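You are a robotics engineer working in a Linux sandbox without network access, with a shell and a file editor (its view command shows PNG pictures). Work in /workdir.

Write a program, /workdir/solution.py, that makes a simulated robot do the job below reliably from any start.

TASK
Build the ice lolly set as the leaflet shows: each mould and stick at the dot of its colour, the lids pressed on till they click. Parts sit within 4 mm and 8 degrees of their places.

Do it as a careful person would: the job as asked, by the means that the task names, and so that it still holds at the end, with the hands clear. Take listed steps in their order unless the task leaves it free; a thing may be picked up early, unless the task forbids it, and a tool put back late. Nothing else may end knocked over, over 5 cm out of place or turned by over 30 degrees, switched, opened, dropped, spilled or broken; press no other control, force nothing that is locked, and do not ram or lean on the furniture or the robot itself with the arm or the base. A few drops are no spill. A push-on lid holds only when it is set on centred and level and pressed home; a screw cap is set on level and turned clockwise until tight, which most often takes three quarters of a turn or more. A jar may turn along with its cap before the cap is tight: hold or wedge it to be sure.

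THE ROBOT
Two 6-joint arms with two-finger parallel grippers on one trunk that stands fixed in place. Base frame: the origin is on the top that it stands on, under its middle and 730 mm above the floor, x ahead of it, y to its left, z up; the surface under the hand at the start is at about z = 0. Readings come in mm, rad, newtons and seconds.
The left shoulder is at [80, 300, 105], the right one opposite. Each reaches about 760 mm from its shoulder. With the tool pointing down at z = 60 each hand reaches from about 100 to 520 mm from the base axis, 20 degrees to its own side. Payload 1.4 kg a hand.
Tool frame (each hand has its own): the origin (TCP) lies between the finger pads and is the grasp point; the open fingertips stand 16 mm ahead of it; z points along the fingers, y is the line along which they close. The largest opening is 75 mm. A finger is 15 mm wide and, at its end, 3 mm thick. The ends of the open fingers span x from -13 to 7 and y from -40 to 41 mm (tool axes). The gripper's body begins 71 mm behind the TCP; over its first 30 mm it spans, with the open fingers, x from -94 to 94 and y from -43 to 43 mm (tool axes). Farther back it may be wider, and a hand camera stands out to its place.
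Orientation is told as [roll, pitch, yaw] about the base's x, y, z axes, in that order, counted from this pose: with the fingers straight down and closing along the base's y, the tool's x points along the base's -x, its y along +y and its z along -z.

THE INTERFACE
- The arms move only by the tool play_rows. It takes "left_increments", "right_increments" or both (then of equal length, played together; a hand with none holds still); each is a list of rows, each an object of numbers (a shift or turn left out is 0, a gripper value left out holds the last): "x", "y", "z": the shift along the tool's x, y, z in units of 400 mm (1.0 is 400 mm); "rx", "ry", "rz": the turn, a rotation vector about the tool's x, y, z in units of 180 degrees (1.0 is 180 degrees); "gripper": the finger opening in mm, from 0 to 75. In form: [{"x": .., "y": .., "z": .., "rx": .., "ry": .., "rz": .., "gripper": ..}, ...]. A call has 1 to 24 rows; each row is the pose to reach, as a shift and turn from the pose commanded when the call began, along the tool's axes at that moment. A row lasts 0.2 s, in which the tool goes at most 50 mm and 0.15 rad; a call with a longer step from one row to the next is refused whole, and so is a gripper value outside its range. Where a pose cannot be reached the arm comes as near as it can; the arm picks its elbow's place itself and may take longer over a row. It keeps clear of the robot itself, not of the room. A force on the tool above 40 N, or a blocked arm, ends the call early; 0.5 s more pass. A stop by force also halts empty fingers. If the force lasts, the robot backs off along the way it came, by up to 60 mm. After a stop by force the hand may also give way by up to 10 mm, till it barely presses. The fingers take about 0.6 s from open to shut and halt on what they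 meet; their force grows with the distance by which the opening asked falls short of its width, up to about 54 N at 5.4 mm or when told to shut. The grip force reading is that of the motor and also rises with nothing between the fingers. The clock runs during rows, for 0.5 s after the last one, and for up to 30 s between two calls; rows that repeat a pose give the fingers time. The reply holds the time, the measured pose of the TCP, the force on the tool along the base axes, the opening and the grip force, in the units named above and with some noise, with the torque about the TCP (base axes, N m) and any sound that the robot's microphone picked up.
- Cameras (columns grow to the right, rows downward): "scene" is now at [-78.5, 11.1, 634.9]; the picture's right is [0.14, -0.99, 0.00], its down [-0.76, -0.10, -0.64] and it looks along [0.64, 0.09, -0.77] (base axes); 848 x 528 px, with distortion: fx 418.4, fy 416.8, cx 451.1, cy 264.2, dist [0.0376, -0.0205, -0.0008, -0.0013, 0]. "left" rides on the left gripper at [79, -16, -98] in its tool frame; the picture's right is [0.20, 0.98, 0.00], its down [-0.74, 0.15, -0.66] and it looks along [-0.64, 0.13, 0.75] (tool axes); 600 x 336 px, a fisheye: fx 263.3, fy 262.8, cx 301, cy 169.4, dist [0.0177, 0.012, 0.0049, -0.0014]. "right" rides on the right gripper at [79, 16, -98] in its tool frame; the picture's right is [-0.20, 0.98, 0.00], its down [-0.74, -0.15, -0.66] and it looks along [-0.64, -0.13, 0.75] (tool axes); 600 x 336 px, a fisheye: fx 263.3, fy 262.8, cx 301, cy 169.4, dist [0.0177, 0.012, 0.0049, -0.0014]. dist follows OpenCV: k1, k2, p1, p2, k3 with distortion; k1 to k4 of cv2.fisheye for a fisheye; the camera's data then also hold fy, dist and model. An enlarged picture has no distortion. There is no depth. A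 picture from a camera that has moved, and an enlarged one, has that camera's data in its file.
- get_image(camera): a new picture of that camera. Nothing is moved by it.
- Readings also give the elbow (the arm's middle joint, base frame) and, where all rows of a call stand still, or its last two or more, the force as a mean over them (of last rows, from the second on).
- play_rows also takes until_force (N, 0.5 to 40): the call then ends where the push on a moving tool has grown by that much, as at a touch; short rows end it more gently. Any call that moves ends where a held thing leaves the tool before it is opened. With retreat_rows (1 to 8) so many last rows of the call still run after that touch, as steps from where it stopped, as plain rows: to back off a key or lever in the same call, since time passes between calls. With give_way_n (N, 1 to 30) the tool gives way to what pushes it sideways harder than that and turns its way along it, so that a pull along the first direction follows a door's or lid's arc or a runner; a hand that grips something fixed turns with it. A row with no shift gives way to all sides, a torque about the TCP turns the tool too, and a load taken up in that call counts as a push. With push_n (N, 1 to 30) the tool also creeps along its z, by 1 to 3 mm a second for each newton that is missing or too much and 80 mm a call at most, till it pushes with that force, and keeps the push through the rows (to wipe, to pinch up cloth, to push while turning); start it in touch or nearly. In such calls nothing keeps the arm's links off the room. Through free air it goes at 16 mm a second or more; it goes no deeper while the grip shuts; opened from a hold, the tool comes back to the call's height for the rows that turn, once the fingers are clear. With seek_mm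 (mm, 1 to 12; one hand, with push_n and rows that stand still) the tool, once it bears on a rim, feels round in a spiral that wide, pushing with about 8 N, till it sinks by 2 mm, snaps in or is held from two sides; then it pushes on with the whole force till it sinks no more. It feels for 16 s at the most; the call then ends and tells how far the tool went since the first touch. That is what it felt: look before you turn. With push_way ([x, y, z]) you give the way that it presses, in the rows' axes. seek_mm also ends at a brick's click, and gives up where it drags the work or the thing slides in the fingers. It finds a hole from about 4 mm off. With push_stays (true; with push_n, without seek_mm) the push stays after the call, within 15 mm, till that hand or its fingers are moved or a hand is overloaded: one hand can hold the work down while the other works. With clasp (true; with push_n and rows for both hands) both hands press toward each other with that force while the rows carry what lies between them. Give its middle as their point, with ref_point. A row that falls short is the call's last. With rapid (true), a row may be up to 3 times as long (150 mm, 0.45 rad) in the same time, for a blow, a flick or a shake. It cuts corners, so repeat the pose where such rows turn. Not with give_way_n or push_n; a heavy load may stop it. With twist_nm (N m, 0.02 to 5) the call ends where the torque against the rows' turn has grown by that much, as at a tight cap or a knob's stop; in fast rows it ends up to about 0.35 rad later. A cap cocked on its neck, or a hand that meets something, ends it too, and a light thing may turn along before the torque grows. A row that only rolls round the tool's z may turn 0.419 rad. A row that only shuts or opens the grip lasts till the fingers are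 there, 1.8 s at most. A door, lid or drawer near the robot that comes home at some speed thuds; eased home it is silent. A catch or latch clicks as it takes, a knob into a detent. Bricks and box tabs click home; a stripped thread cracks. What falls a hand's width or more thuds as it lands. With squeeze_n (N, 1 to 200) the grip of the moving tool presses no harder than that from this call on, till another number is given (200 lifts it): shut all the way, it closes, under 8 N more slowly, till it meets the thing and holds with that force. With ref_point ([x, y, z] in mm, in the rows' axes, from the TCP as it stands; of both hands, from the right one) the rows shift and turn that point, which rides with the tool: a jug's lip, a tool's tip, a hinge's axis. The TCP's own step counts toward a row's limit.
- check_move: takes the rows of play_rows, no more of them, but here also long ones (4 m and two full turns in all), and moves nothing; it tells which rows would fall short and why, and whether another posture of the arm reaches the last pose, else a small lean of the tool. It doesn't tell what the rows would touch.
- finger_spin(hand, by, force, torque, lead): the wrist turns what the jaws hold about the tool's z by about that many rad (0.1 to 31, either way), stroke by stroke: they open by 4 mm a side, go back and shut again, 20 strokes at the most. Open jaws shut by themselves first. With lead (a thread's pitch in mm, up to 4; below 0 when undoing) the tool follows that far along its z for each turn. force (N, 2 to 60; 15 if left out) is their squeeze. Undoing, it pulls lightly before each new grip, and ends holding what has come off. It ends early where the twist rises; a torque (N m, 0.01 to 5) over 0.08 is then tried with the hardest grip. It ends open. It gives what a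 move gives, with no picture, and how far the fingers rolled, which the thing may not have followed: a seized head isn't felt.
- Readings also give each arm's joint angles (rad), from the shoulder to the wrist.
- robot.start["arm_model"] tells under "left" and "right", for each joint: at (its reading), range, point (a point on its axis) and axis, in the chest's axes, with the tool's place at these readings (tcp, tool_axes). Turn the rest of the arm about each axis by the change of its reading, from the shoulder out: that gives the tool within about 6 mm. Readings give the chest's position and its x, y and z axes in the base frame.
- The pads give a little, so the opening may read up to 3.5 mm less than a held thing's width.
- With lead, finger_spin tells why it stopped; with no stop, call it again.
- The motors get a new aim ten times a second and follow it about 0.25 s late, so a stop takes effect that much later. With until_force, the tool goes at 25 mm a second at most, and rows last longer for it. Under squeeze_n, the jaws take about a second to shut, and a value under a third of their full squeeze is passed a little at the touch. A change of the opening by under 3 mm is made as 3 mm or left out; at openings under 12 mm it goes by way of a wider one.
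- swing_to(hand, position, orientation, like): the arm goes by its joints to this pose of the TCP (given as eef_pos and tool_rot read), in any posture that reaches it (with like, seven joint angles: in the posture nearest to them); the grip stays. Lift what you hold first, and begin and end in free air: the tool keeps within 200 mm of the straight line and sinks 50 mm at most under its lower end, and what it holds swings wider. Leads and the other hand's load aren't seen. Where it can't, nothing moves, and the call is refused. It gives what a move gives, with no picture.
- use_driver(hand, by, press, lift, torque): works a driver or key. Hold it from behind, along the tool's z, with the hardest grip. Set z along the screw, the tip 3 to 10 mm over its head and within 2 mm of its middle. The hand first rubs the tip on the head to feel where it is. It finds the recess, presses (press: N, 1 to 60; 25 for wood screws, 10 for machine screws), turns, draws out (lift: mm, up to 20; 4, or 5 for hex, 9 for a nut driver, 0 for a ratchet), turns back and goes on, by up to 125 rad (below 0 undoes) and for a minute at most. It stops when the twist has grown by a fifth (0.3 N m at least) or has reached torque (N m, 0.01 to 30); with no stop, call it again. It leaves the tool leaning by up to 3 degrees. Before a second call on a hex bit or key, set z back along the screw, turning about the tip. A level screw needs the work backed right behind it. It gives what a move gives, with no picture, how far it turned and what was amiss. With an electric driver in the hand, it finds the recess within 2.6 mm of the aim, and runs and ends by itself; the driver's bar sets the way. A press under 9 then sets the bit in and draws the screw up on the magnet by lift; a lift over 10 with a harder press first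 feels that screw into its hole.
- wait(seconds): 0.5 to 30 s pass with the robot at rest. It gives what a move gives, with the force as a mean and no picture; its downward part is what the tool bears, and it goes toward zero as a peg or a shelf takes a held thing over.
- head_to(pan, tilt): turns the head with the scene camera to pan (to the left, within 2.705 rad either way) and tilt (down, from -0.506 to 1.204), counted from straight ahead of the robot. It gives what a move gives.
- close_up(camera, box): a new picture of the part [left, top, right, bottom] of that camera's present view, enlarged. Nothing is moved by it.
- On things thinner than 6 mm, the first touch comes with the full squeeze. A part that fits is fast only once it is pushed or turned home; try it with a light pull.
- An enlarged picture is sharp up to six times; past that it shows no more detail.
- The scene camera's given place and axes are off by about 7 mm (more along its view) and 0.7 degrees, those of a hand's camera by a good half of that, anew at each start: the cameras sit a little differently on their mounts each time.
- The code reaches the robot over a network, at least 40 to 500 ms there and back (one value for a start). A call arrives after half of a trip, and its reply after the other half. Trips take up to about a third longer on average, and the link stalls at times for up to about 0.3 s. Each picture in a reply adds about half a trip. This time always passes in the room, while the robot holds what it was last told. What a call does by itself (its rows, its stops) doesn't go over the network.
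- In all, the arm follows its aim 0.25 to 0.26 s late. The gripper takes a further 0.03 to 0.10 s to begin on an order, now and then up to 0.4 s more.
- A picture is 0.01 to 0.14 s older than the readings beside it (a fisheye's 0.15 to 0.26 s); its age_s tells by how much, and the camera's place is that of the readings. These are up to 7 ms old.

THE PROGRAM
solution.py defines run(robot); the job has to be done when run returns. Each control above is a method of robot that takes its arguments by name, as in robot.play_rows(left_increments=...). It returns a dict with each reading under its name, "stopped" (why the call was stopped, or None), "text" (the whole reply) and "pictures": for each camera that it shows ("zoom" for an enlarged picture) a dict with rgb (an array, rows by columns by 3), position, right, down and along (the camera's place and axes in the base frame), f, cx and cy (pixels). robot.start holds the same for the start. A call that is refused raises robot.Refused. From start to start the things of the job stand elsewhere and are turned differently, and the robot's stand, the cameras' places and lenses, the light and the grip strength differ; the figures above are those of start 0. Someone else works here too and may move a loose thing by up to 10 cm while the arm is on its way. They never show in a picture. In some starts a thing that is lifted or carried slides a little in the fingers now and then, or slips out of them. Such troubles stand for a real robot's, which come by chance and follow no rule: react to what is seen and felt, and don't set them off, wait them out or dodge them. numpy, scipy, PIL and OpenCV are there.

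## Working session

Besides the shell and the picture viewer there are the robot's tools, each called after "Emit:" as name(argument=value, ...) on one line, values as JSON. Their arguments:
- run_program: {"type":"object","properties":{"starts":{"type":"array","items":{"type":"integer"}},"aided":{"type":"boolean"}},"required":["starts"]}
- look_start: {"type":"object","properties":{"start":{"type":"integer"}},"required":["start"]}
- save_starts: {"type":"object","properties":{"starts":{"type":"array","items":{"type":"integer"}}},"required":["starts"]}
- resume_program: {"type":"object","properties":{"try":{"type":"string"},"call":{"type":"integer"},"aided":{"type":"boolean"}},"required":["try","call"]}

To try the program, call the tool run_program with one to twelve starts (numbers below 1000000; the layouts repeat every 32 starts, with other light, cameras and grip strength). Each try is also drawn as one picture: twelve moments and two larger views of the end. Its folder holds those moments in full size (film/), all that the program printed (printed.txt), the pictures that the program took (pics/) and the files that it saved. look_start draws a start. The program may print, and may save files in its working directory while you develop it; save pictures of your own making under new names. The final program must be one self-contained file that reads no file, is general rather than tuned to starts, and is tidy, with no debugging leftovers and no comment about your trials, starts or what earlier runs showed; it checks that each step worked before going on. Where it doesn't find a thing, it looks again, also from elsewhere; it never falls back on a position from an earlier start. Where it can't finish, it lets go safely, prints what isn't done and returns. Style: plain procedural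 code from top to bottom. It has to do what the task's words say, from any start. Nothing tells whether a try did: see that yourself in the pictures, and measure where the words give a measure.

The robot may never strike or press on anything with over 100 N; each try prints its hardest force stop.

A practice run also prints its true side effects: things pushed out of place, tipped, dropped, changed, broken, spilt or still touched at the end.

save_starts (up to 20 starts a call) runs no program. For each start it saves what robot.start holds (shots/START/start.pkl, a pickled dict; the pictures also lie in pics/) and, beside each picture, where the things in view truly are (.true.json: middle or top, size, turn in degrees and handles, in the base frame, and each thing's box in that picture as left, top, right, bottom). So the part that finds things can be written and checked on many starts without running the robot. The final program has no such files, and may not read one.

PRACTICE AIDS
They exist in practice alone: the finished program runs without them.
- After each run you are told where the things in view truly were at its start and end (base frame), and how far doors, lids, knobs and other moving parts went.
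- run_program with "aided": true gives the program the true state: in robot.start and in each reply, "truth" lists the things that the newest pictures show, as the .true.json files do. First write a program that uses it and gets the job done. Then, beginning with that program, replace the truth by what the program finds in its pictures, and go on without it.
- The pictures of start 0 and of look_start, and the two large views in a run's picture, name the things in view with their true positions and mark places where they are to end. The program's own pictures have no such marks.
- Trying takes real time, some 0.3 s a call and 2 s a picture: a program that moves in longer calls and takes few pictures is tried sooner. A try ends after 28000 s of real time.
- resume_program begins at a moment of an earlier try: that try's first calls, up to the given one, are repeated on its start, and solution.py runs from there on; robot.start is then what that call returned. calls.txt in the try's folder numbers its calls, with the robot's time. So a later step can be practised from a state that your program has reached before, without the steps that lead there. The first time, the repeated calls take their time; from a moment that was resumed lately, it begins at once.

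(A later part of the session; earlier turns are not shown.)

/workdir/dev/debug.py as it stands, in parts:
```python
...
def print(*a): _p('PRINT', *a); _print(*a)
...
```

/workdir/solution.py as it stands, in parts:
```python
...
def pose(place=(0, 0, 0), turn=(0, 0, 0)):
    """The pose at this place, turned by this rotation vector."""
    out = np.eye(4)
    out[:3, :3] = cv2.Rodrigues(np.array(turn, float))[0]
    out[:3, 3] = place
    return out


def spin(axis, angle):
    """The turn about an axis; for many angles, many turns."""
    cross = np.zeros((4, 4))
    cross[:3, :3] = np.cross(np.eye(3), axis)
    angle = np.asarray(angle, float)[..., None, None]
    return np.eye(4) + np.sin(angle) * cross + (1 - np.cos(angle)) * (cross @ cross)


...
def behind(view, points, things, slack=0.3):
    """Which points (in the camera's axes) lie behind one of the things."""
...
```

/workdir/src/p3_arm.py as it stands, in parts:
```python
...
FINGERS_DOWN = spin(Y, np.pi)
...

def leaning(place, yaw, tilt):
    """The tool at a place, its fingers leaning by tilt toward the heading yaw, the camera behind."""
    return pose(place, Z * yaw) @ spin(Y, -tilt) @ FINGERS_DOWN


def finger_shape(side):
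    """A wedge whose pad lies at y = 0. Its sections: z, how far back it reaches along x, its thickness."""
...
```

```bash
cd /workdir && sed -n 1421,1830p solution.py
```

```text
    return [item for item in job.parts if item.kind == kind and item.seat is not None and x in (None, item.seat)]


def hosts_of(job, kind, x):
    return seated(job, KINDS[kind].host, x if kind in ("lid", "stick") else None)


def drawn_pose(job, kind, x):
    """Where the leaflet shows a part of this kind, x along the base."""
    return job.base.T @ pose((x, 0, KINDS[kind].level))


def seat_pose(job, kind, x):
    """As drawn, but over the mouth of what takes the part, which has some play of its own."""
    shifts = []
    for host in hosts_of(job, kind, x):
        mouth = Z * host.shape.half[2] * (1 if host.kind == "deck" else 2)
        shifts.append(carry(host.T, mouth) - carry(drawn_pose(job, host.kind, host.seat), mouth))
    return pose(np.mean(shifts or [np.zeros(3)], 0) * (1, 1, 0)) @ drawn_pose(job, kind, x)


def grips_of(job, kind, count=2000, skew=0.0):
    """Ways to hold a part, drawn by lot. Where the fingers come askew, it turns into line as they shut."""
    grips, holds = np.recarray(count, GRIP), KINDS[kind].holds
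    rank = job.random.integers(len(holds), size=count)
    places, lines, grips.width = (np.array(column, float)[rank] for column in zip(*holds))
    y = lines * job.random.choice((-1, 1), (count, 1))
    z = unit(np.cross(y, np.where(np.abs(y[:, 2:]) < 0.9, Z, X)))
    frames = np.tile(UPRIGHT, (count, 1, 1))
    frames[:, :3] = np.stack([np.cross(y, z), y, z, places], 2)
    pitch, short = job.random.uniform((-np.pi, 2), (np.pi, 13), (count, 2)).T
    roll, yaw = job.random.uniform(-skew, skew, (2, count)) * job.random.integers(2, size=(2, count))
    tools, askew = spin(Y, pitch) @ slide(X, 2) @ slide(Z, -short), np.hypot(roll, yaw)
    grips.tool, grips.coming = frames @ tools, frames @ spin(Z, yaw) @ spin(X, roll) @ tools
    grips.opening = np.minimum(grips.width / np.cos(askew) + 20 * np.tan(askew) + SPARE, 75)
    grips.cost = 0.6 * rank / len(holds) + 0.02 * short + 0.15 * np.maximum(short - 10, 0) + (askew / (13 * DEG)) ** 2
    if kind == "stick":     # held by its flat faces, it has no give and binds easily
        grips.cost += 3 * (grips.width < 11)
    if kind == "lid":       # held by its long sides, it tips easily
        grips.cost += 0.8 * (grips.width < 40)
    return grips


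def gap_cost(gaps):
    return np.where(gaps > 0.5, 2 * np.exp(-np.maximum(gaps, 0) / 5), np.inf)


def above(arm, T, height, straight=0):
    """The tool this far over T. Higher than straight, it leans outward as far as the wrist needs."""
    T = raised(T, height)
    for _ in range(4 if height > straight else 0):
        q = link_angles(arm, T) - arm.zero
        lean = 0.7 * np.clip(q[..., 3] - JOINT_HIGH[3] + 0.1, 0, 0.1)
        T[..., :3, :3] = (spin(Z, q[..., 0]) @ spin(Y, -lean) @ spin(Z, -q[..., 0]) @ T)[..., :3, :3]
    return T


def awkwardness(arm, tools, openings, depth, things, item=None, margin=0):
    """For each pose, how tight it is for the joints and among things to come down to it, the last depth mm straight."""
    costs = np.full(len(tools), np.inf)
    things = things + [thing("upper arm", T=link_poses(PARKED, hand)[1]) for hand in SIDE if hand != arm.hand]
    reached = np.flatnonzero((joint_room(link_angles(arm, tools) - arm.zero) > 0.04) & (tools[:, 2, 2] < 0))
    for some in np.array_split(reached, len(reached) // 400 + 1):
        ways = link_angles(arm, np.stack([above(arm, tools[some], height, depth)
                                          for height in sorted({0, 14, 30, STANDOFF, depth})], 1))
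        room, stretch = room_at(ways - arm.zero).min(1), np.maximum(1.1 - ways[..., 2].min(1), 0)
        costs[some] = np.where(room > 0.04 + 0.01 * margin, 0.08 / np.maximum(room, 0.04), np.inf)
        costs[some] += 0.3 * ways[:, 0, 4] ** 2 + 5 * stretch ** 2
        for heights in (slice(1), slice(1, None)):
            ways, some = ways[np.isfinite(costs[some])], some[np.isfinite(costs[some])]
            balls = arm_balls(arm, ways[:, heights], openings[some, None])
            gaps = clearance(balls, things, 25).min(1)
            if item is not None:
                gaps = np.minimum(gaps, 4 * clearance(balls, [item], 9).min(1) - 2)
            costs[some] += gap_cost(gaps - margin) / balls.shape[1]
    return costs


def lift_for(job, item):
    """How far the item has to go straight up to be free."""
    others = [other for other in everything(job) if other is not item and other.kind != "leaflet"]
    free = [height for height in (8, 18, 42) if clearance(balls_of(thing(item.kind, T=raised(item.T, height))), others) > 2]
    return min(free, default=KINDS[item.kind].depth + 12)


def best_few(costs, count):
    order = np.argsort(costs)[:count]
    return order[np.isfinite(costs[order])]


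def picks_for(job, arm, item, grips):
    """Those of the grips with which the arm can pick the item up, the easiest first."""
    tools, stretch = item.T @ grips.coming, norm(middle_of(item)[:2] - (60, 300 * SIDE[arm.hand])) / 560
    grips.cost += awkwardness(arm, tools, grips.opening, lift_for(job, item), obstacles(job, item), item)
    grips.cost += stretch ** 4 + 0.5 * (1 + tools[:, 2, 2]) + job.random.uniform(0, 0.5, len(grips)) * job.failures
    return grips[best_few(grips.cost, 1000)]


def seat_costs(job, arm, item, x, grips, margin=1.5):
    """For each grip, the cost of seating the part with it, and the pose of the part that is best for that."""
    goals = seat_pose(job, item.kind, x) @ KINDS[item.kind].same
    costs = np.array([awkwardness(arm, goal @ grips.tool, grips.width + 9, KINDS[item.kind].depth + 20,
                                  obstacles(job, item), thing(item.kind, T=goal), margin) for goal in goals])
    # With the fingers too steep or too flat, the wrist gives way under a push.
    tilts = np.arccos(np.clip(-(goals[:, None] @ grips.tool)[..., 2, 2], -1, 1))
    costs += (6 if item.kind == "lid" else 1) * (tilts - 15 * DEG) ** 2
    return costs.min(0), goals[costs.argmin(0)]


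def meeting(job, item, giver, taker, given, taken):
    """The cost and the part's pose for passing it in mid air from one grip to another."""
    count = 3000
    poses = (spin(Z, job.random.uniform(-np.pi, np.pi, count)) @ spin(Y, np.arccos(job.random.uniform(-1, 1, count)))
             @ spin(Z, job.random.uniform(-np.pi, np.pi, count)))
    poses[:, :3, 3] = job.random.uniform((280, -60, 190), (420, 60, 300), (count, 3)) - poses[:, :3, :3] @ item.shape.middle
    ways = [link_angles(arm, poses[:, None] @ grip.tool @ slide(Z, [0, -STANDOFF]))
            for arm, grip in ((giver, given), (taker, taken))]
    room = np.minimum(room_at(ways[0]), room_at(ways[1])).min(1)
    costs = np.where(room > 0.1, 0.15 / np.maximum(room, 0.1) + poses[:, 2, 3] / 400, np.inf)
    for k in np.argsort(costs)[:10]:
        if np.isfinite(costs[k]):
            balls = [arm_balls(arm, way[k], 60) for arm, way in zip((giver, taker), ways)]
            apart = [clearance(one[0], arm_parts(arm, arm.fix @ link_poses(way[k, 0], arm.hand), 60)[3:])
                     for one, arm, way in zip(balls, (taker, giver), ways[::-1])]
            if min(apart + [clearance(one, obstacles(job, item)).min() for one in balls]) > 30:
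                return costs[k], poses[k]
    return np.inf, None


def plan_passing(job, item, x, giver, firsts):
    """Plans for passing the item from one of these grips to the other hand, which seats it."""
    taker, seconds, pairs = other_arm(job, giver), grips_of(job, item.kind), []
    seconds.cost += seat_costs(job, taker, item, x, seconds)[0]
    seconds = seconds[best_few(seconds.cost, 100)]
    balls = [balls_of(part) for part in hand_parts(taker, seconds.tool, seconds.opening)]
    for first in firsts:
        hand = hand_parts(giver, first.tool, first.width + SPARE)
        gaps = np.minimum(clearance(np.concatenate(balls, -2), hand), clearance(balls[2], hand) - 15)
        costs = first.cost + seconds.cost + 2 * gap_cost((gaps - 3) / 2)
        pairs += [(costs[k], first, seconds[k]) for k in best_few(costs, 2)]
    plans = []
    for cost, first, second in sorted(pairs, key=lambda pair: pair[0])[:40]:
        more, T = meeting(job, item, giver, taker, first, second)
        if T is not None:
            plans.append(Record(cost=cost + more, item=item, x=x, arm=giver, grip=first, meeting=T, second=second))
        if len(plans) == 4:
            break
    return plans


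def cheapest(plans):
    return min(plans, key=lambda plan: plan.cost, default=Record(cost=np.inf))


def plan_for(job, item, x, thorough):
    """The cheapest way to bring the item to its seat: by one hand or, if thorough, also by both or by way of the table."""
    plans = []
    for count, skew in [(2000, 0), (40000, 24 * DEG)][:1 + thorough]:
        for arm in job.arms.values():
            picks = picks_for(job, arm, item, grips_of(job, item.kind, count, skew * (not in_holder(item))))
            costs = picks.cost + seat_costs(job, arm, item, x, picks)[0]
            options = [(costs[k], picks[k], x) for k in best_few(costs, 1)]
            if thorough and len(picks):
                options.append((picks[0].cost + 6.5 + 3 * item.shifts, picks[0], None))
                plans += plan_passing(job, item, x, arm, picks[:100])
            plans += [Record(cost=cost, item=item, x=goal, arm=arm, grip=grip, meeting=None) for cost, grip, goal in options]
        if cheapest(plans).cost < 6:
            break
    return cheapest(plans)


def empty_holders(job):
    """The poses in which a stick would stand in the holders that are free."""
    poses = [tray.T @ slide(X, HOLDER_PITCH * k) for tray in stick_trays(job) for k in range(-2, 3)]
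    return [T for T in poses if not any(in_holder(item) and gap_between(item.T, T)[0] < 20 for item in job.parts)]


def plan_by_holder(job, item, x, arm, grips):
    """The cheapest plan for standing a stick in an empty holder, where a new grip can take it on to its seat."""
    lying, plans = item.T, []
    for T in empty_holders(job) if item.kind == "stick" else ():
        item.T = T
        onward = min(plan_for(job, item, x, False).cost, 7) + item.shifts
        for goal in T @ KINDS["stick"].same:
            costs = grips.cost + awkwardness(arm, goal @ grips.tool, grips.width + 9, HOLDER + 20, obstacles(job, item), item)
            plans += [Record(cost=costs[k] / 2 + onward, item=item, x=None, arm=arm, grip=grips[k], meeting=None, holder=goal)
                      for k in best_few(costs, 1)]
    item.T = lying
    return cheapest(plans)


def plan_dragging(job, item, count=10000):
    """Plans for drawing the item over the table, under the shut fingers, to where it is easy to pick up."""
    yaw, tilt, swing, way, far = job.random.uniform((-np.pi, -0.9, -0.6, -np.pi, 30),
                                                    (np.pi, 0.9, 0.6, np.pi, 120), (count, 5)).T
    tools = spin(Z, yaw) @ spin(Y, tilt) @ spin(X, swing) @ FINGERS_DOWN
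    tips = placed(tools, np.c_[square(16, 10, 6, (2, 0)), np.zeros(4)])[..., :3]
    tools[:, :3, 3] = np.r_[middle_of(item)[:2], corners_of(item)[:, 2].max()] - tips[np.arange(count), tips[..., 2].argmin(1)]
    shifts = np.array([spin(Z, way) @ slide(X, share * far) @ spin(Z, -way) for share in (0, 0.25, 0.5, 0.75, 1)])
    things, lying, plans = obstacles(job, item), item.T, []
    free = clearance(placed(raised(shifts @ lying, 4), item.shape.balls), things)
    wedged = (item.kind == "lid") & (np.abs(tools[:, :3, 1] @ lying[:3, 0]) > 0.55)     # along its slot, they would stick in it
    for arm in job.arms.values():
        costs, ends = np.where((free[1:].min(0) > min(free[0, 0], 2)) & ~wedged, -far / 100, np.inf), shifts[-1] @ lying
        for shift in shifts[::2]:
            some = np.isfinite(costs)
            costs[some] += awkwardness(arm, shift[some] @ tools[some], np.zeros(some.sum()), 8, things) / 3
        for k in [k for k in best_few(costs, 40) if allowed(job, arm, raised(tools[k], -15))][:10]:
            item.T = ends[k]
            after = min(picks_for(job, one, item, grips_of(job, item.kind)).cost.min(initial=8) for one in job.arms.values())
            plans.append(Record(cost=7 + (costs[k] + after) / 2, item=item, arm=arm, touch=inv(lying) @ tools[k],
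                                shift=shifts[-1, k]))
        item.T = lying
    return plans


def choose(job, seats):
    """The plan for the first of the seats that is easy to fill, else for the easiest."""
    wanted = [(item, x) for kind, colour, x in seats for item in loose_parts(job) if (item.kind, item.colour) == (kind, colour)]
    plans = []
    for thorough in (False, True):
        for item, x in wanted:
            plans.append(plan_for(job, item, x, thorough))
            if in_holder(item) and plans[-1].cost > 4:
                plans += [plan_by_holder(job, item, x, arm, picks_for(job, arm, item, grips_of(job, "stick", 6000)))
                          for arm in job.arms.values()]
            if cheapest(plans).cost < (7 if thorough else 4):
                return cheapest(plans)
    if wanted and cheapest(plans).cost > 12.5 - job.failures:
        park_both(job)
        plans += plan_dragging(job, wanted[job.failures % len(wanted)][0])
    if cheapest(plans).cost == np.inf:
        raise Stuck(f"no {seats[0][0]} can be taken hold of")
    return cheapest(plans)


# ---------------------------------------------------------------- handling parts

def stand_of(job):
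    return [job.base] + [item for item in job.parts if item.seat is not None]


def slip_of(arm, share=1.0):
    """How the held part may have moved: mostly along the pads, and turning between them. A thin one lies flat on them."""
    tilt = (0.15 if arm.width < 11 else 1.5 * share) * DEG
    return freedom([arm.held], arm.T, (3 * share, 0.8 * share, 3 * share, tilt, 5 * share * DEG, tilt))


def look(job, arm, points, targets, freedoms, rough=()):
    """Fits the targets to close views from the hand and from the head, and puts the hand's pose right."""
    views = [close_view(job, camera, points) for camera in (arm.hand, "scene")]
    riders = [views[0]] + ([] if arm.held is None else [arm.held])
    doubt = spread(1 + norm(arm.T[:2, 3] - job.base.T[:2, 3]) / 120, 1.2, 0.3, 0.3)
    cameras = [freedom(riders, arm.T, doubt), freedom(views[1:], arm.T, spread(0.5, 0.5, 0.02, 0.02))]
    fit(views, targets, freedoms + cameras, everything(job), rough=rough)
    T = views[0].T @ inv(arm.mount)
    arm.fix, arm.T = T @ inv(arm.T) @ arm.fix, T
    if arm.held is not None:
        arm.grasp = inv(T) @ arm.held.T
    return views


def plain_to_see(item):
    return item.match > 0.55 and item.support > 0.45 * item.seen and item.seen > 0.8 * item.shape.radius


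def around(item, margin):
    return corners_of(item) + margin * unit(corners_of(item) - middle_of(item))


def try_poses(job, views, item, poses, play):
    """While the item does not fit the views well, fits it from each of these poses, and keeps the best."""
    best = item.support, item.match, item.seen, item.T
    for (reaches, rough), T in product([((), ()), ((3, 2, 2, 1.2), ()), ((3, 2, 2, 1.2), (9, 6, 4))], poses):
        if best[1] < 0.78:
            item.T = T
            fit(views, [item], [play()], everything(job), reaches + (0.7, 0.4, 0.3), rough)
            best = max(best, (item.support, item.match, item.seen, item.T), key=lambda trial: trial[0])
    item.support, item.match, item.seen, item.T = best


def see_held(job, arm, *others):
    """Finds how the part lies in the fingers, also where it has slid or lies in one of the other ways."""
    item, expected = arm.held, arm.grasp
    views = look(job, arm, around(item, 12), [item], [slip_of(arm)])
    slips = [(0, 0, turn) for turn in (0, 18, -18, 45, -45)] + [(8, 0, 0), (-8, 0, 0), (0, 8, 0), (0, -8, 0)]
    grasps = [*others] + [pose((x, 0, z), Y * turn * DEG) @ expected for x, z, turn in slips]
    try_poses(job, views, item, arm.T @ grasps, lambda: slip_of(arm, 3))
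    arm.grasp = inv(arm.T) @ item.T if plain_to_see(item) else expected
    item.T = arm.T @ arm.grasp
    return views


def take_hold(job, arm, item, grip):
    """Shuts the fingers on the item, which comes into line with them, and checks that they hold it."""
    set_fingers(job, arm, 0, 45)
    if not max(grip.width - 5, 1) < arm.opening < grip.opening - SPARE + 3:
        set_fingers(job, arm, grip.opening)
        raise Stuck(f"the fingers missed the {item.colour} {item.kind}")
    off = offset(arm.T, item.T @ grip.coming @ inv(arm.T)) * (1, 0, 1, 0, 1, 0)
    arm.held, arm.width, arm.grasp, item.sunk = item, grip.width, pose(off[:3], off[3:]) @ inv(grip.tool), -1


def present_grip(arm):
    return np.rec.array([(inv(arm.grasp), arm.width, inv(arm.grasp), arm.width + SPARE, 0)], GRIP)


def let_go(job, arm):
    set_fingers(job, arm, arm.width + 9)
    arm.held = None


def come_to(job, arm, item, tool, opening):
    """Takes the hand to just over a pose in the item's axes, after a close look at the item."""
    expected = item.T
    travel(job, arm, link_angles(arm, above(arm, item.T @ tool, STANDOFF)), opening)
    settle(job, arm, above(arm, item.T @ tool, STANDOFF - 8), 3, 2)
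    loose = 0.1 if in_holder(item) else 1
    views = look(job, arm, around(item, 12), [item], [play_of(item, 4, 0.5, 2 * loose, 4 * loose)], (5,))
    try_poses(job, views, item, [expected], lambda: play_of(item, 12, 3, 10 * loose, 12 * loose))
    check_side(views, item, everything(job))
    if not plain_to_see(item):
        forget(job, item)
        if job.failures % 2:
            survey(job, arm.hand)
        raise Stuck(f"the {item.colour} {item.kind} is not where it was")
    if not alike_poses(item.kind, item.T, expected, 9, 12 * DEG):
        raise Stuck(f"the {item.colour} {item.kind} has moved")
    settle(job, arm, above(arm, item.T @ tool, 24), 1.5, 3)


def leave(job, arm, item, T):
    """Takes the hand off the item, and sees whether it lies at T."""
    reach(job, arm, above(arm, arm.T, STANDOFF))
    item.T, item.shifts = T, item.shifts + 1
    put_at_rest(job, item)
    look(job, arm, around(item, 25), [item], [play_of(item, 4, 0.5, 2, 4)])
    if not plain_to_see(item):
        forget(job, item)


def drag(job, arm, item, touch, shift):
    come_to(job, arm, item, touch, 0)
    T = item.T @ touch
    settle(job, arm, raised(T, 5), 1.2, 3)
    reach(job, arm, raised(T, -2), 3)
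    press(job, arm, 3)
    reach(job, arm, arm.T, force=3)
    reach(job, arm, shift @ T, 4, force=3)
    leave(job, arm, item, shift @ item.T)


def foot_shows(view, item):
    uv = pixels(view, carry(item.T, np.outer(range(6, 20), Z)))
    return (likeness(colours_at(view, uv[None]), item.colour, pale=True) * in_picture(view, uv)).mean() > 0.5


def pick(job, arm, item, grip):
    come_to(job, arm, item, grip.coming, grip.opening)
    lying, lift, may_jam = item.T, lift_for(job, item) + 4, in_holder(item)
    if norm(settle(job, arm, lying @ grip.coming, 1.1, 4)) > 5:
        raise Stuck(f"something is in the way of the {item.colour} {item.kind}")
    take_hold(job, arm, item, grip)
    T = pose(np.clip((lying - arm.T @ arm.grasp)[:3, 3], -2, 2)) @ arm.T
    reach(job, arm, above(arm, T, max(lift, STANDOFF), lift), 7)
    check_hold(arm)
    views = see_held(job, arm, inv(grip.coming) @ grip.tool @ arm.grasp)
    if may_jam and item.match < 0.85 and not any(foot_shows(view, item) for view in views):
        settle(job, arm, T, 1.5, 2)
        let_go(job, arm)
        leave(job, arm, item, lying)
        raise Stuck(f"the {item.colour} stick jams in its holder and lifts the tray")


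def hand_over(job, plan):
    """The other hand takes the part, which is held up for it."""
    item, giver, taker, grip = plan.item, plan.arm, other_arm(job, plan.arm), plan.second
    travel(job, giver, link_angles(giver, plan.meeting @ inv(giver.grasp)))
    see_held(job, giver)
    travel(job, taker, link_angles(taker, item.T @ grip.tool @ slide(Z, -STANDOFF)), grip.opening)
    look(job, taker, around(item, 12), [item], [play_of(item, 2, 2, 2, 2)], (4,))
    giver.grasp = inv(giver.T) @ item.T
    check_hold(giver)
    if not plain_to_see(item):
        raise Stuck(f"the {taker.hand} camera does not make out the {item.colour} {item.kind}")
    settle(job, taker, item.T @ grip.tool @ slide(Z, -22), 1.5, 3)
    if norm(settle(job, taker, item.T @ grip.tool, 0.8, 3)) > 4:
        raise Stuck("the hands are in each other's way")
    take_hold(job, taker, item, grip)
    let_go(job, giver)
    reach(job, giver, giver.T @ slide(Z, -STANDOFF))
    check_hold(taker)
    park(job, giver)
    see_held(job, taker)


def find_stand(job):
    """Finds the base anew, with all that stands on it; says whether it has moved."""
    stand, before = stand_of(job), job.base.T
    for item in stand[1:]:     # what leant under a push comes upright again
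        drawn = nearest_pose(item, drawn_pose(job, item.kind, item.seat))
        if not alike_poses(item.kind, item.T, drawn, 2.2, 1.3 * DEG):
            item.T = drawn
    T = base_by_dots(job, wide_view(job, "scene"))
    if T is not None and gap_between(T, before)[0] > 4:
        for item in stand:
            item.T = T @ inv(before) @ item.T
    view = close_view(job, "scene", around(job.base, 25))
    dots = dots_on(job.base, job.dots)
    marks = dots + [job.base] + seated(job, "deck")
```

```bash
cd /workdir && sed -n 1831,2219p solution.py
```

```text
    fit([view], marks, [freedom(stand + dots, job.base.T, spread(8, 0.01, 0.002, 3))], everything(job),
        (4, 3, 2, 1.2, 0.7, 0.4, 0.3))
    if sum(plain_to_see(mark) * (1 if mark.kind == "dot" else 3) for mark in marks) < 3:
        raise Stuck("the stand is not to be seen")
    return norm(corners_of(job.base) - carry(before, job.base.shape.corners), axis=1).max() > 2


def aim(job, arm, x, afresh):
    """Looks at the held part together with its seat and all that stands near. Gives the tool's pose for the part to be home.

    From close by the part hides its seat, which is then taken to be much where it was seen before.
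    """
    item, hosts = arm.held, hosts_of(job, arm.held.kind, x)
    marks = [mark for kind in KINDS for mark in seated(job, kind) if abs(mark.seat - x) < 45 or "deck" in (kind, item.kind)]
    for mark in marks if afresh else ():
        if mark.kind != "deck":
            mark.T = nearest_pose(mark, seat_pose(job, mark.kind, mark.seat))
    sway = np.array([1.3, 0.7, 0.2, 0.7 * DEG, 1 * DEG, 0.8 * DEG]) * (1 if afresh else 0.35)
    freedoms = [slip_of(arm, 0.5 if afresh else 0.15), freedom(stand_of(job), job.base.T, spread(1, 0.02, 0.01, 0.3))]
    freedoms += [freedom([mark], mark.T @ pose(mark.shape.middle), sway) for mark in marks]
    mouth = carry(drawn_pose(job, item.kind, x), square(KINDS[item.kind].depth - 12, 70, 70))
    expected = arm.grasp
    views = look(job, arm, np.vstack([around(item, 6), mouth]), [item, job.base] + marks, freedoms)
    try_poses(job, views, item, [arm.T @ expected], lambda: slip_of(arm, 0.5))
    arm.grasp = inv(arm.T) @ item.T
    if afresh and any(host.match < 0.35 and host.seen > host.shape.radius for host in hosts):
        raise Stuck(f"the seat of the {item.colour} {item.kind} is not as it was")
    unmoved = item.match > 0.45 and alike_poses(item.kind, arm.grasp, expected, 1.5, 2 * DEG)
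    if not unmoved and not plain_to_see(item):
        see_held(job, arm)
        if not plain_to_see(item):
            raise Stuck(f"the {item.colour} {item.kind} does not show in the fingers")
    return nearest_pose(item, seat_pose(job, item.kind, x)) @ inv(arm.grasp)


def press(job, arm, force):
    """Pushes straight down with about this force, and eases off again."""
    bent = np.clip(arm.q + yielding(arm, arm.angles, force), JOINT_LOW, JOINT_HIGH)
    play(job, arm, list(between(arm, [arm.command, bent], 7)[1:]))
    play(job, arm, list(between(arm, [arm.command, arm.q], 15)[1:]))


def height_over(arm, home):
    """How far the held part still has to go down."""
    return (arm.T @ arm.grasp - home @ arm.grasp)[2, 3]


def press_on(job, arm, home):
    """Presses the lid harder and harder till it clicks. On the mould's rim it is only rubbed round, to find the mouth."""
    clicks, rim = job.clicks, 4 if job.failures else 3.2
    reach(job, arm, raised(home, -1), 3)
    if height_over(arm, home) > rim:
        rounds = [pose(point) @ home for diameter in (5, 9) for point in circle(1, diameter, count=12)]
        drive(job, arm, link_angles(arm, np.array(rounds)))
        reach(job, arm, raised(home, -1), 3)
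    for force in (8, 22, 31):
        if job.clicks == clicks and (force < 10 or height_over(arm, home) < rim):
            press(job, arm, force)
    return job.clicks > clicks


def slide_in(job, arm, home, depth):
    """Lowers the part in stages, with a light push wherever it sticks; says whether it can be let go.

    What binds deep in its seat is left to slide home, as pulling it out would lift what it sits in.
    """
    for height in [depth - 4] * (arm.held.kind == "stick") + [*range(depth - 14, 3, -13), 0]:
        settle(job, arm, raised(home, height - 1.5), 1.2, 2)
        if arm.held.kind == "stick" and height + 3 < height_over(arm, home) < depth - 11:
            reach(job, arm, raised(home, height_over(arm, home)))
            return True
        for force in (4, 8, 13):
            if height_over(arm, home) > (height + 3 if height else 1) and (force < 10 or height_over(arm, home) < depth - 3):
                press(job, arm, force)
        if height_over(arm, home) > height + 3:
            return height_over(arm, home) < 0.4 * depth
    return True


def insert(job, arm, sight, goal, depth):
    """Lines the part up by sight over its goal and lowers it in, this deep. Where it sticks, it is lifted for a new try."""
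    for _ in range(3):
        home = sight(job, arm, goal, afresh=True)
        settle(job, arm, raised(home, depth + 14), 2, 2)
        for _ in range(3):
            settle(job, arm, raised(home, depth + 5), 1.2, 3)
            before, home = home, sight(job, arm, goal, afresh=False)
            if norm((home @ arm.grasp - before @ arm.grasp)[:3, 3] * (1, 1, 0.5)) < 1.8:
                break
        settle(job, arm, raised(home, depth + 2), 0.6 if depth < 30 else 0.9, 7)
        if press_on(job, arm, home) if arm.held.kind == "lid" else slide_in(job, arm, home, depth):
            return let_go(job, arm)
        reach(job, arm, raised(home, depth + 20), 7)
    raise Stuck(f"the {arm.held.colour} {arm.held.kind} does not go in")


def in_place(job, item, x):
    T = drawn_pose(job, item.kind, x)
    level = abs(middle_of(item)[2] - carry(T, item.shape.middle)[2]) < min(2 + job.failures / 2, 3.5)
    return plain_to_see(item) and level and alike_poses(item.kind, item.T, T, 4.5, (12 if item.kind == "filler" else 6) * DEG)


def place(job, arm, x):
    item = arm.held
    for _ in range(3):
        costs, goals = seat_costs(job, arm, item, x, present_grip(arm), -2)
        if not np.isfinite(costs[0]):
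            raise Stuck(f"the {item.colour} {item.kind} lies badly in the fingers")
        travel(job, arm, link_angles(arm, raised(goals[0] @ inv(arm.grasp), KINDS[item.kind].depth + 20)))
        if not find_stand(job):
            break
    insert(job, arm, aim, x, KINDS[item.kind].depth)
    item.seat = x
    reach(job, arm, above(arm, arm.T, STANDOFF))
    item.T = nearest_pose(item, seat_pose(job, item.kind, x))
    marks = [item] + (hosts_of(job, item.kind, x) or [job.base])
    views = look(job, arm, around(item, 25), marks, [play_of(item, 2, 2, 3, 3)])
    if item.kind != "lid" and not in_place(job, item, x):
        item.seat = None
        try_poses(job, views, item, [raised(item.T, height) for height in (0, 8)], lambda: play_of(item, 8, 8, 10, 10))
        if not plain_to_see(item):
            forget(job, item)
        raise Stuck(f"the {item.colour} {item.kind} is not in its place")


def free_spot(job, arm, x):
    """A pose in which the held part can be let go on the table, and from which it is easy to bring to its seat."""
    item, kind, count = arm.held, KINDS[arm.held.kind], 2500
    things, held_at = obstacles(job, item), item.T
    for ways, drop in ((kind.steady, 0), (kind.steady, 6), ([0], 0), (kind.steady, 15), (range(len(kind.rests)), 30)):
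        rests = np.array([resting(item.kind, None, kind.rests[k] @ same, 0, np.zeros(3)).T for k in ways for same in kind.same])
        poses = spin(Z, job.random.uniform(-np.pi, np.pi, count)) @ rests[job.random.integers(len(rests), size=count)]
        poses[:, :2, 3] += job.random.uniform((130, -450), (520, 450), (count, 2))
        free = clearance(balls_of(thing(item.kind, T=poses)), [other for other in things if other.kind != "table"], 70)
        poses, free = raised(poses[free > 15], drop), free[free > 15]
        costs = awkwardness(arm, poses @ inv(arm.grasp), np.full(len(poses), arm.width + 9), 8, things) - free / 30
        trials = []
        for k in best_few(costs + (poses[:, 2, 2] < 0.9), 12):
            item.T = raised(poses[k], -drop)
            trials.append((costs[k] + min(plan_for(job, item, x, False).cost, 7), k))
        item.T = held_at
        if trials:
            return poses[min(trials)[1]]
    raise Stuck(f"there is no room to put the {item.colour} {item.kind} down")


def aim_at_holder(job, arm, place, afresh):
    """Looks at the held stick and the tray. Gives the tool's pose for the stick to stand at this place in the tray's axes."""
    item, tray = arm.held, stick_trays(job)[0]
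    marks = [tray] + list(filter(in_holder, job.parts))
    look(job, arm, np.vstack([around(item, 6), carry(tray.T @ place, square(0, 120, 60))]), [item] + marks,
         [slip_of(arm, 1 if afresh else 0.5), freedom(marks, tray.T @ place, spread(2, 0.01, 0.002, 1))])
    if item.match < 0.55 or tray.match < 0.5:
        raise Stuck(f"the {item.colour} stick does not show over its holder")
    return tray.T @ place @ inv(arm.grasp)


def put_in_holder(job, arm, T):
    """Stands the held stick in the holder at T."""
    item, tray = arm.held, stick_trays(job)[0]
    place = inv(tray.T) @ T
    travel(job, arm, link_angles(arm, raised(T @ inv(arm.grasp), HOLDER + 20)))
    insert(job, arm, aim_at_holder, place, HOLDER)
    leave(job, arm, item, tray.T @ place)


def put_down(job, arm):
    """Sets the held part on a free spot of the table, or a stick in a holder if it can."""
    item, x = arm.held, seat_for(job, arm.held)
    plan = plan_by_holder(job, item, x, arm, present_grip(arm))
    if plan.cost < np.inf and job.failures < 7:
        return put_in_holder(job, arm, plan.holder)
    T = free_spot(job, arm, x)
    travel(job, arm, link_angles(arm, above(arm, T @ inv(arm.grasp), STANDOFF)))
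    settle(job, arm, raised(T @ inv(arm.grasp), 6), 1.5, 3)
    settle(job, arm, raised(T @ inv(arm.grasp), -2), 1, 3)
    let_go(job, arm)
    leave(job, arm, item, T)


# ---------------------------------------------------------------- the job

AHEAD, ASIDE = (0, 0.9), [(0.7, 0.95), (-0.7, 0.95), (0, 1.2)]      # the head's pan and tilt


def empty_seats(job):
    """The seats that are still empty in the first unfinished step, each as kind, colour and place along the base."""
    row = list(zip(job.dots, SEATS))[::-1]
    steps = {"frame": [("blue", x) for x in SOCKETS], "deck": [("blue", 0)], "mould": row,
             "lid": [("white", x) for _, x in row], "stick": row, "filler": [("pink", FILLER_SEAT)]}
    for kind, seats in steps.items():
        empty = [(kind, colour, x) for colour, x in seats if not seated(job, kind, x)]
        if empty:
            return empty
    return []


def seat_for(job, item):
    return next(x for _, colour, x in empty_seats(job) if colour == item.colour)


def back_off(job, arm):
    """Where the hand is close to something, takes it up or back, whichever leaves it more room."""
    things = obstacles(job, arm.held) + parts_now(other_arm(job, arm))
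    poses = [arm.T, above(arm, arm.T, 35), arm.T @ pose(-Z * 35)]
    gaps = clearance(arm_balls(arm, link_angles(arm, np.array(poses)), arm.opening, arm.held is not None), things)
    if gaps[0] < 8:
        reach(job, arm, poses[1] if gaps[1] > min(gaps[2], 4) else poses[2])


def clear_hands(job):
    """After a step that failed: backs the hands off and parks the empty ones. Gives the arm that holds a part, if any."""
    take_in(job, job.robot.wait(seconds=1))
    for arm in sorted(job.arms.values(), key=lambda arm: arm.held is not None):
        if lost_hold(arm):
            forget(job, arm.held)
            arm.held = None
        back_off(job, arm)
        if arm.held is None:
            park(job, arm)
    return next((arm for arm in job.arms.values() if arm.held is not None), None)


def go_on_with(job, arm):
    """Tries again to seat the held part, first as it is and then with the other hand. Failing that, puts it down."""
    item, x = arm.held, seat_for(job, arm.held)
    see_held(job, arm)
    if job.failures < 3 and np.isfinite(seat_costs(job, arm, item, x, present_grip(arm), -2)[0][0]):
        return place(job, arm, x)
    plan = cheapest(plan_passing(job, item, x, arm, present_grip(arm)))
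    if job.failures > 4 or plan.cost == np.inf:
        return put_down(job, arm)
    hand_over(job, plan)
    place(job, other_arm(job, arm), x)


def all_found(job):
    return not any(missing(job, colour) for colour in WANTED)


def look_round(job, ways):
    """Looks for the parts that are not known with the head, ahead first and then these other ways."""
    survey(job, "scene")
    if ways and not all_found(job):
        for pan, tilt in ways:
            if not all_found(job):
                turn_head(job, pan, tilt)
                survey(job, "scene")
        turn_head(job, *AHEAD)
        wide_view(job, "scene")


def look_from_above(job, colour, kind):
    """Looks for a part with the hands' cameras, over the stand and over each patch of the table."""
    for spot in [middle_of(job.base)[:2]] + [(x, side * y) for y in (170, 420) for x in (240, 460) for side in (1, -1)]:
        arm = job.arms["left" if spot[1] > 0 else "right"]
        for angles in viewpoints(job, arm, square(20, 200, 200, spot), 2):
            if kind in missing(job, colour):
                travel(job, arm, angles)
                take_in(job, job.robot.wait(seconds=0.5))
                survey(job, arm.hand)
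        park(job, arm)


def find_in_seats(job):
    """A part that is missing may have dropped into its seat. A lid there has yet to be pressed on."""
    for kind, colour, x in empty_seats(job):
        if kind in missing(job, colour):
            item = thing(kind, colour, seat_pose(job, kind, x))
            view = close_view(job, "scene", around(item, 25))
            fit([view], [item], [play_of(item, 2, 2, 3, 3)], everything(job))
            if plain_to_see(item):
                job.parts.append(item)


def take_stock(job):
    """Makes sure that the loose parts lie where they are thought to, and looks for those that don't."""
    forget_the_gone(job)
    if not all_found(job):
        park_both(job)
        find_stand(job)
        find_in_seats(job)
        look_round(job, ASIDE if job.failures else [])
    find_stick_tray(job)
    for kind, colour, x in empty_seats(job):
        if job.failures > 1 and kind in missing(job, colour):
            look_from_above(job, colour, kind)
        for item in loose_parts(job):
            if (item.kind, item.colour) == (kind, colour) and kind != "lid" and in_place(job, item, x):
                item.seat = x


def turn_head(job, pan, tilt):
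    take_in(job, job.robot.head_to(pan=pan, tilt=tilt))


def prepare(job):
    """Finds the base, the room and the parts, and calibrates both arms."""
    turn_head(job, *AHEAD)
    for arm in job.arms.values():
        play(job, arm, [PARKED])
    for pan, tilt in [AHEAD] + ASIDE:
        turn_head(job, pan, tilt)
        if find_base(job):
            break
    else:
        raise Stuck("the base is not to be seen")
    turn_head(job, *AHEAD)
    view = wide_view(job, "scene")
    find_room(job, view)
    look_round(job, ASIDE)
    find_trays(job, view)
    for arm in job.arms.values():
        for _ in range(4):
            try:
                seen, moved = calibrate(job, arm), find_stand(job)
                if seen and not moved:
                    break
            except Stuck as why:
                print("Trying again:", why)
                clear_hands(job)
        else:
            raise Stuck(f"the {arm.hand} camera does not make out the base")


def fill_a_seat(job):
    plan = choose(job, empty_seats(job))
    arm = plan.arm
    park(job, other_arm(job, arm))
    if hasattr(plan, "shift"):
        return drag(job, arm, plan.item, plan.touch, plan.shift)
    pick(job, arm, plan.item, plan.grip)
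    if plan.meeting is not None:
        hand_over(job, plan)
        arm = other_arm(job, arm)
    if plan.x is None:
        put_down(job, arm)
    else:
        place(job, arm, plan.x)


def build(job):
    for _ in range(70):
        try:
            holder = clear_hands(job) if job.failures else None
            if holder is not None:
                go_on_with(job, holder)
            else:
                take_stock(job)
                if not empty_seats(job):
                    return
                fill_a_seat(job)
            job.failures = 0
        except (Stuck, job.robot.Refused) as why:
            job.failures += 1
            if job.failures > 7:
                raise
            print("Trying again:", why)


def finish(job):
    """Takes the hands clear, and tells what is not done."""
    if job.base is not None:
        for _ in range(3):
            try:
                holder = clear_hands(job)
                if holder is not None:
                    put_down(job, holder)
                    park(job, holder)
                break
            except (Stuck, job.robot.Refused) as why:
                print("The hands are not yet clear:", why)
    left = [f"{item.colour} {item.kind}" for item in loose_parts(job)]
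    left += [f"{colour} {kind} (not found)" for colour in WANTED for kind in missing(job, colour)]
    print("Not in place: " + ", ".join(left) if left else "The set is built.")


def run(robot):
    job = Record(robot=robot, arms={hand: new_arm(robot.start, hand) for hand in SIDE}, white={}, lenses={},
                 scene_mount=np.eye(4), room=[thing("table", T=UPRIGHT), thing("trunk", T=UPRIGHT)], fixtures=[],
                 parts=[], base=None, dots=None, clicks=0, failures=0, random=np.random.default_rng(0))
    try:
        prepare(job)
        build(job)
    except (Stuck, robot.Refused) as why:
        print("Giving up:", why)
    finish(job)
```

```bash
cd /workdir && python3 - <<'E'
p='src/p3_arm.py'; s=open(p).read()
old='''def leaning(place, yaw, tilt):
    """The tool at a place, its fingers leaning by tilt toward the heading yaw, the camera behind."""
    return pose(place, Z * yaw) @ spin(Y, -tilt) @ FINGERS_DOWN


'''
assert s.count(old)==1
open(p,'w').write(s.replace(old,''))
E
cat src/p*.py | sed -e :a -e '/^\n*$/{$d;N;ba' -e '}' > solution.py; diff tmp/solution_070.py solution.py; python3 -c "import solution; print('ok')"; cp solution.py tmp/solution_071.py
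```

```text
424,428d423
< def leaning(place, yaw, tilt):
<     """The tool at a place, its fingers leaning by tilt toward the heading yaw, the camera behind."""
<     return pose(place, Z * yaw) @ spin(Y, -tilt) @ FINGERS_DOWN
< 
< 
2218,2219d2212
< 
< 
ok
```

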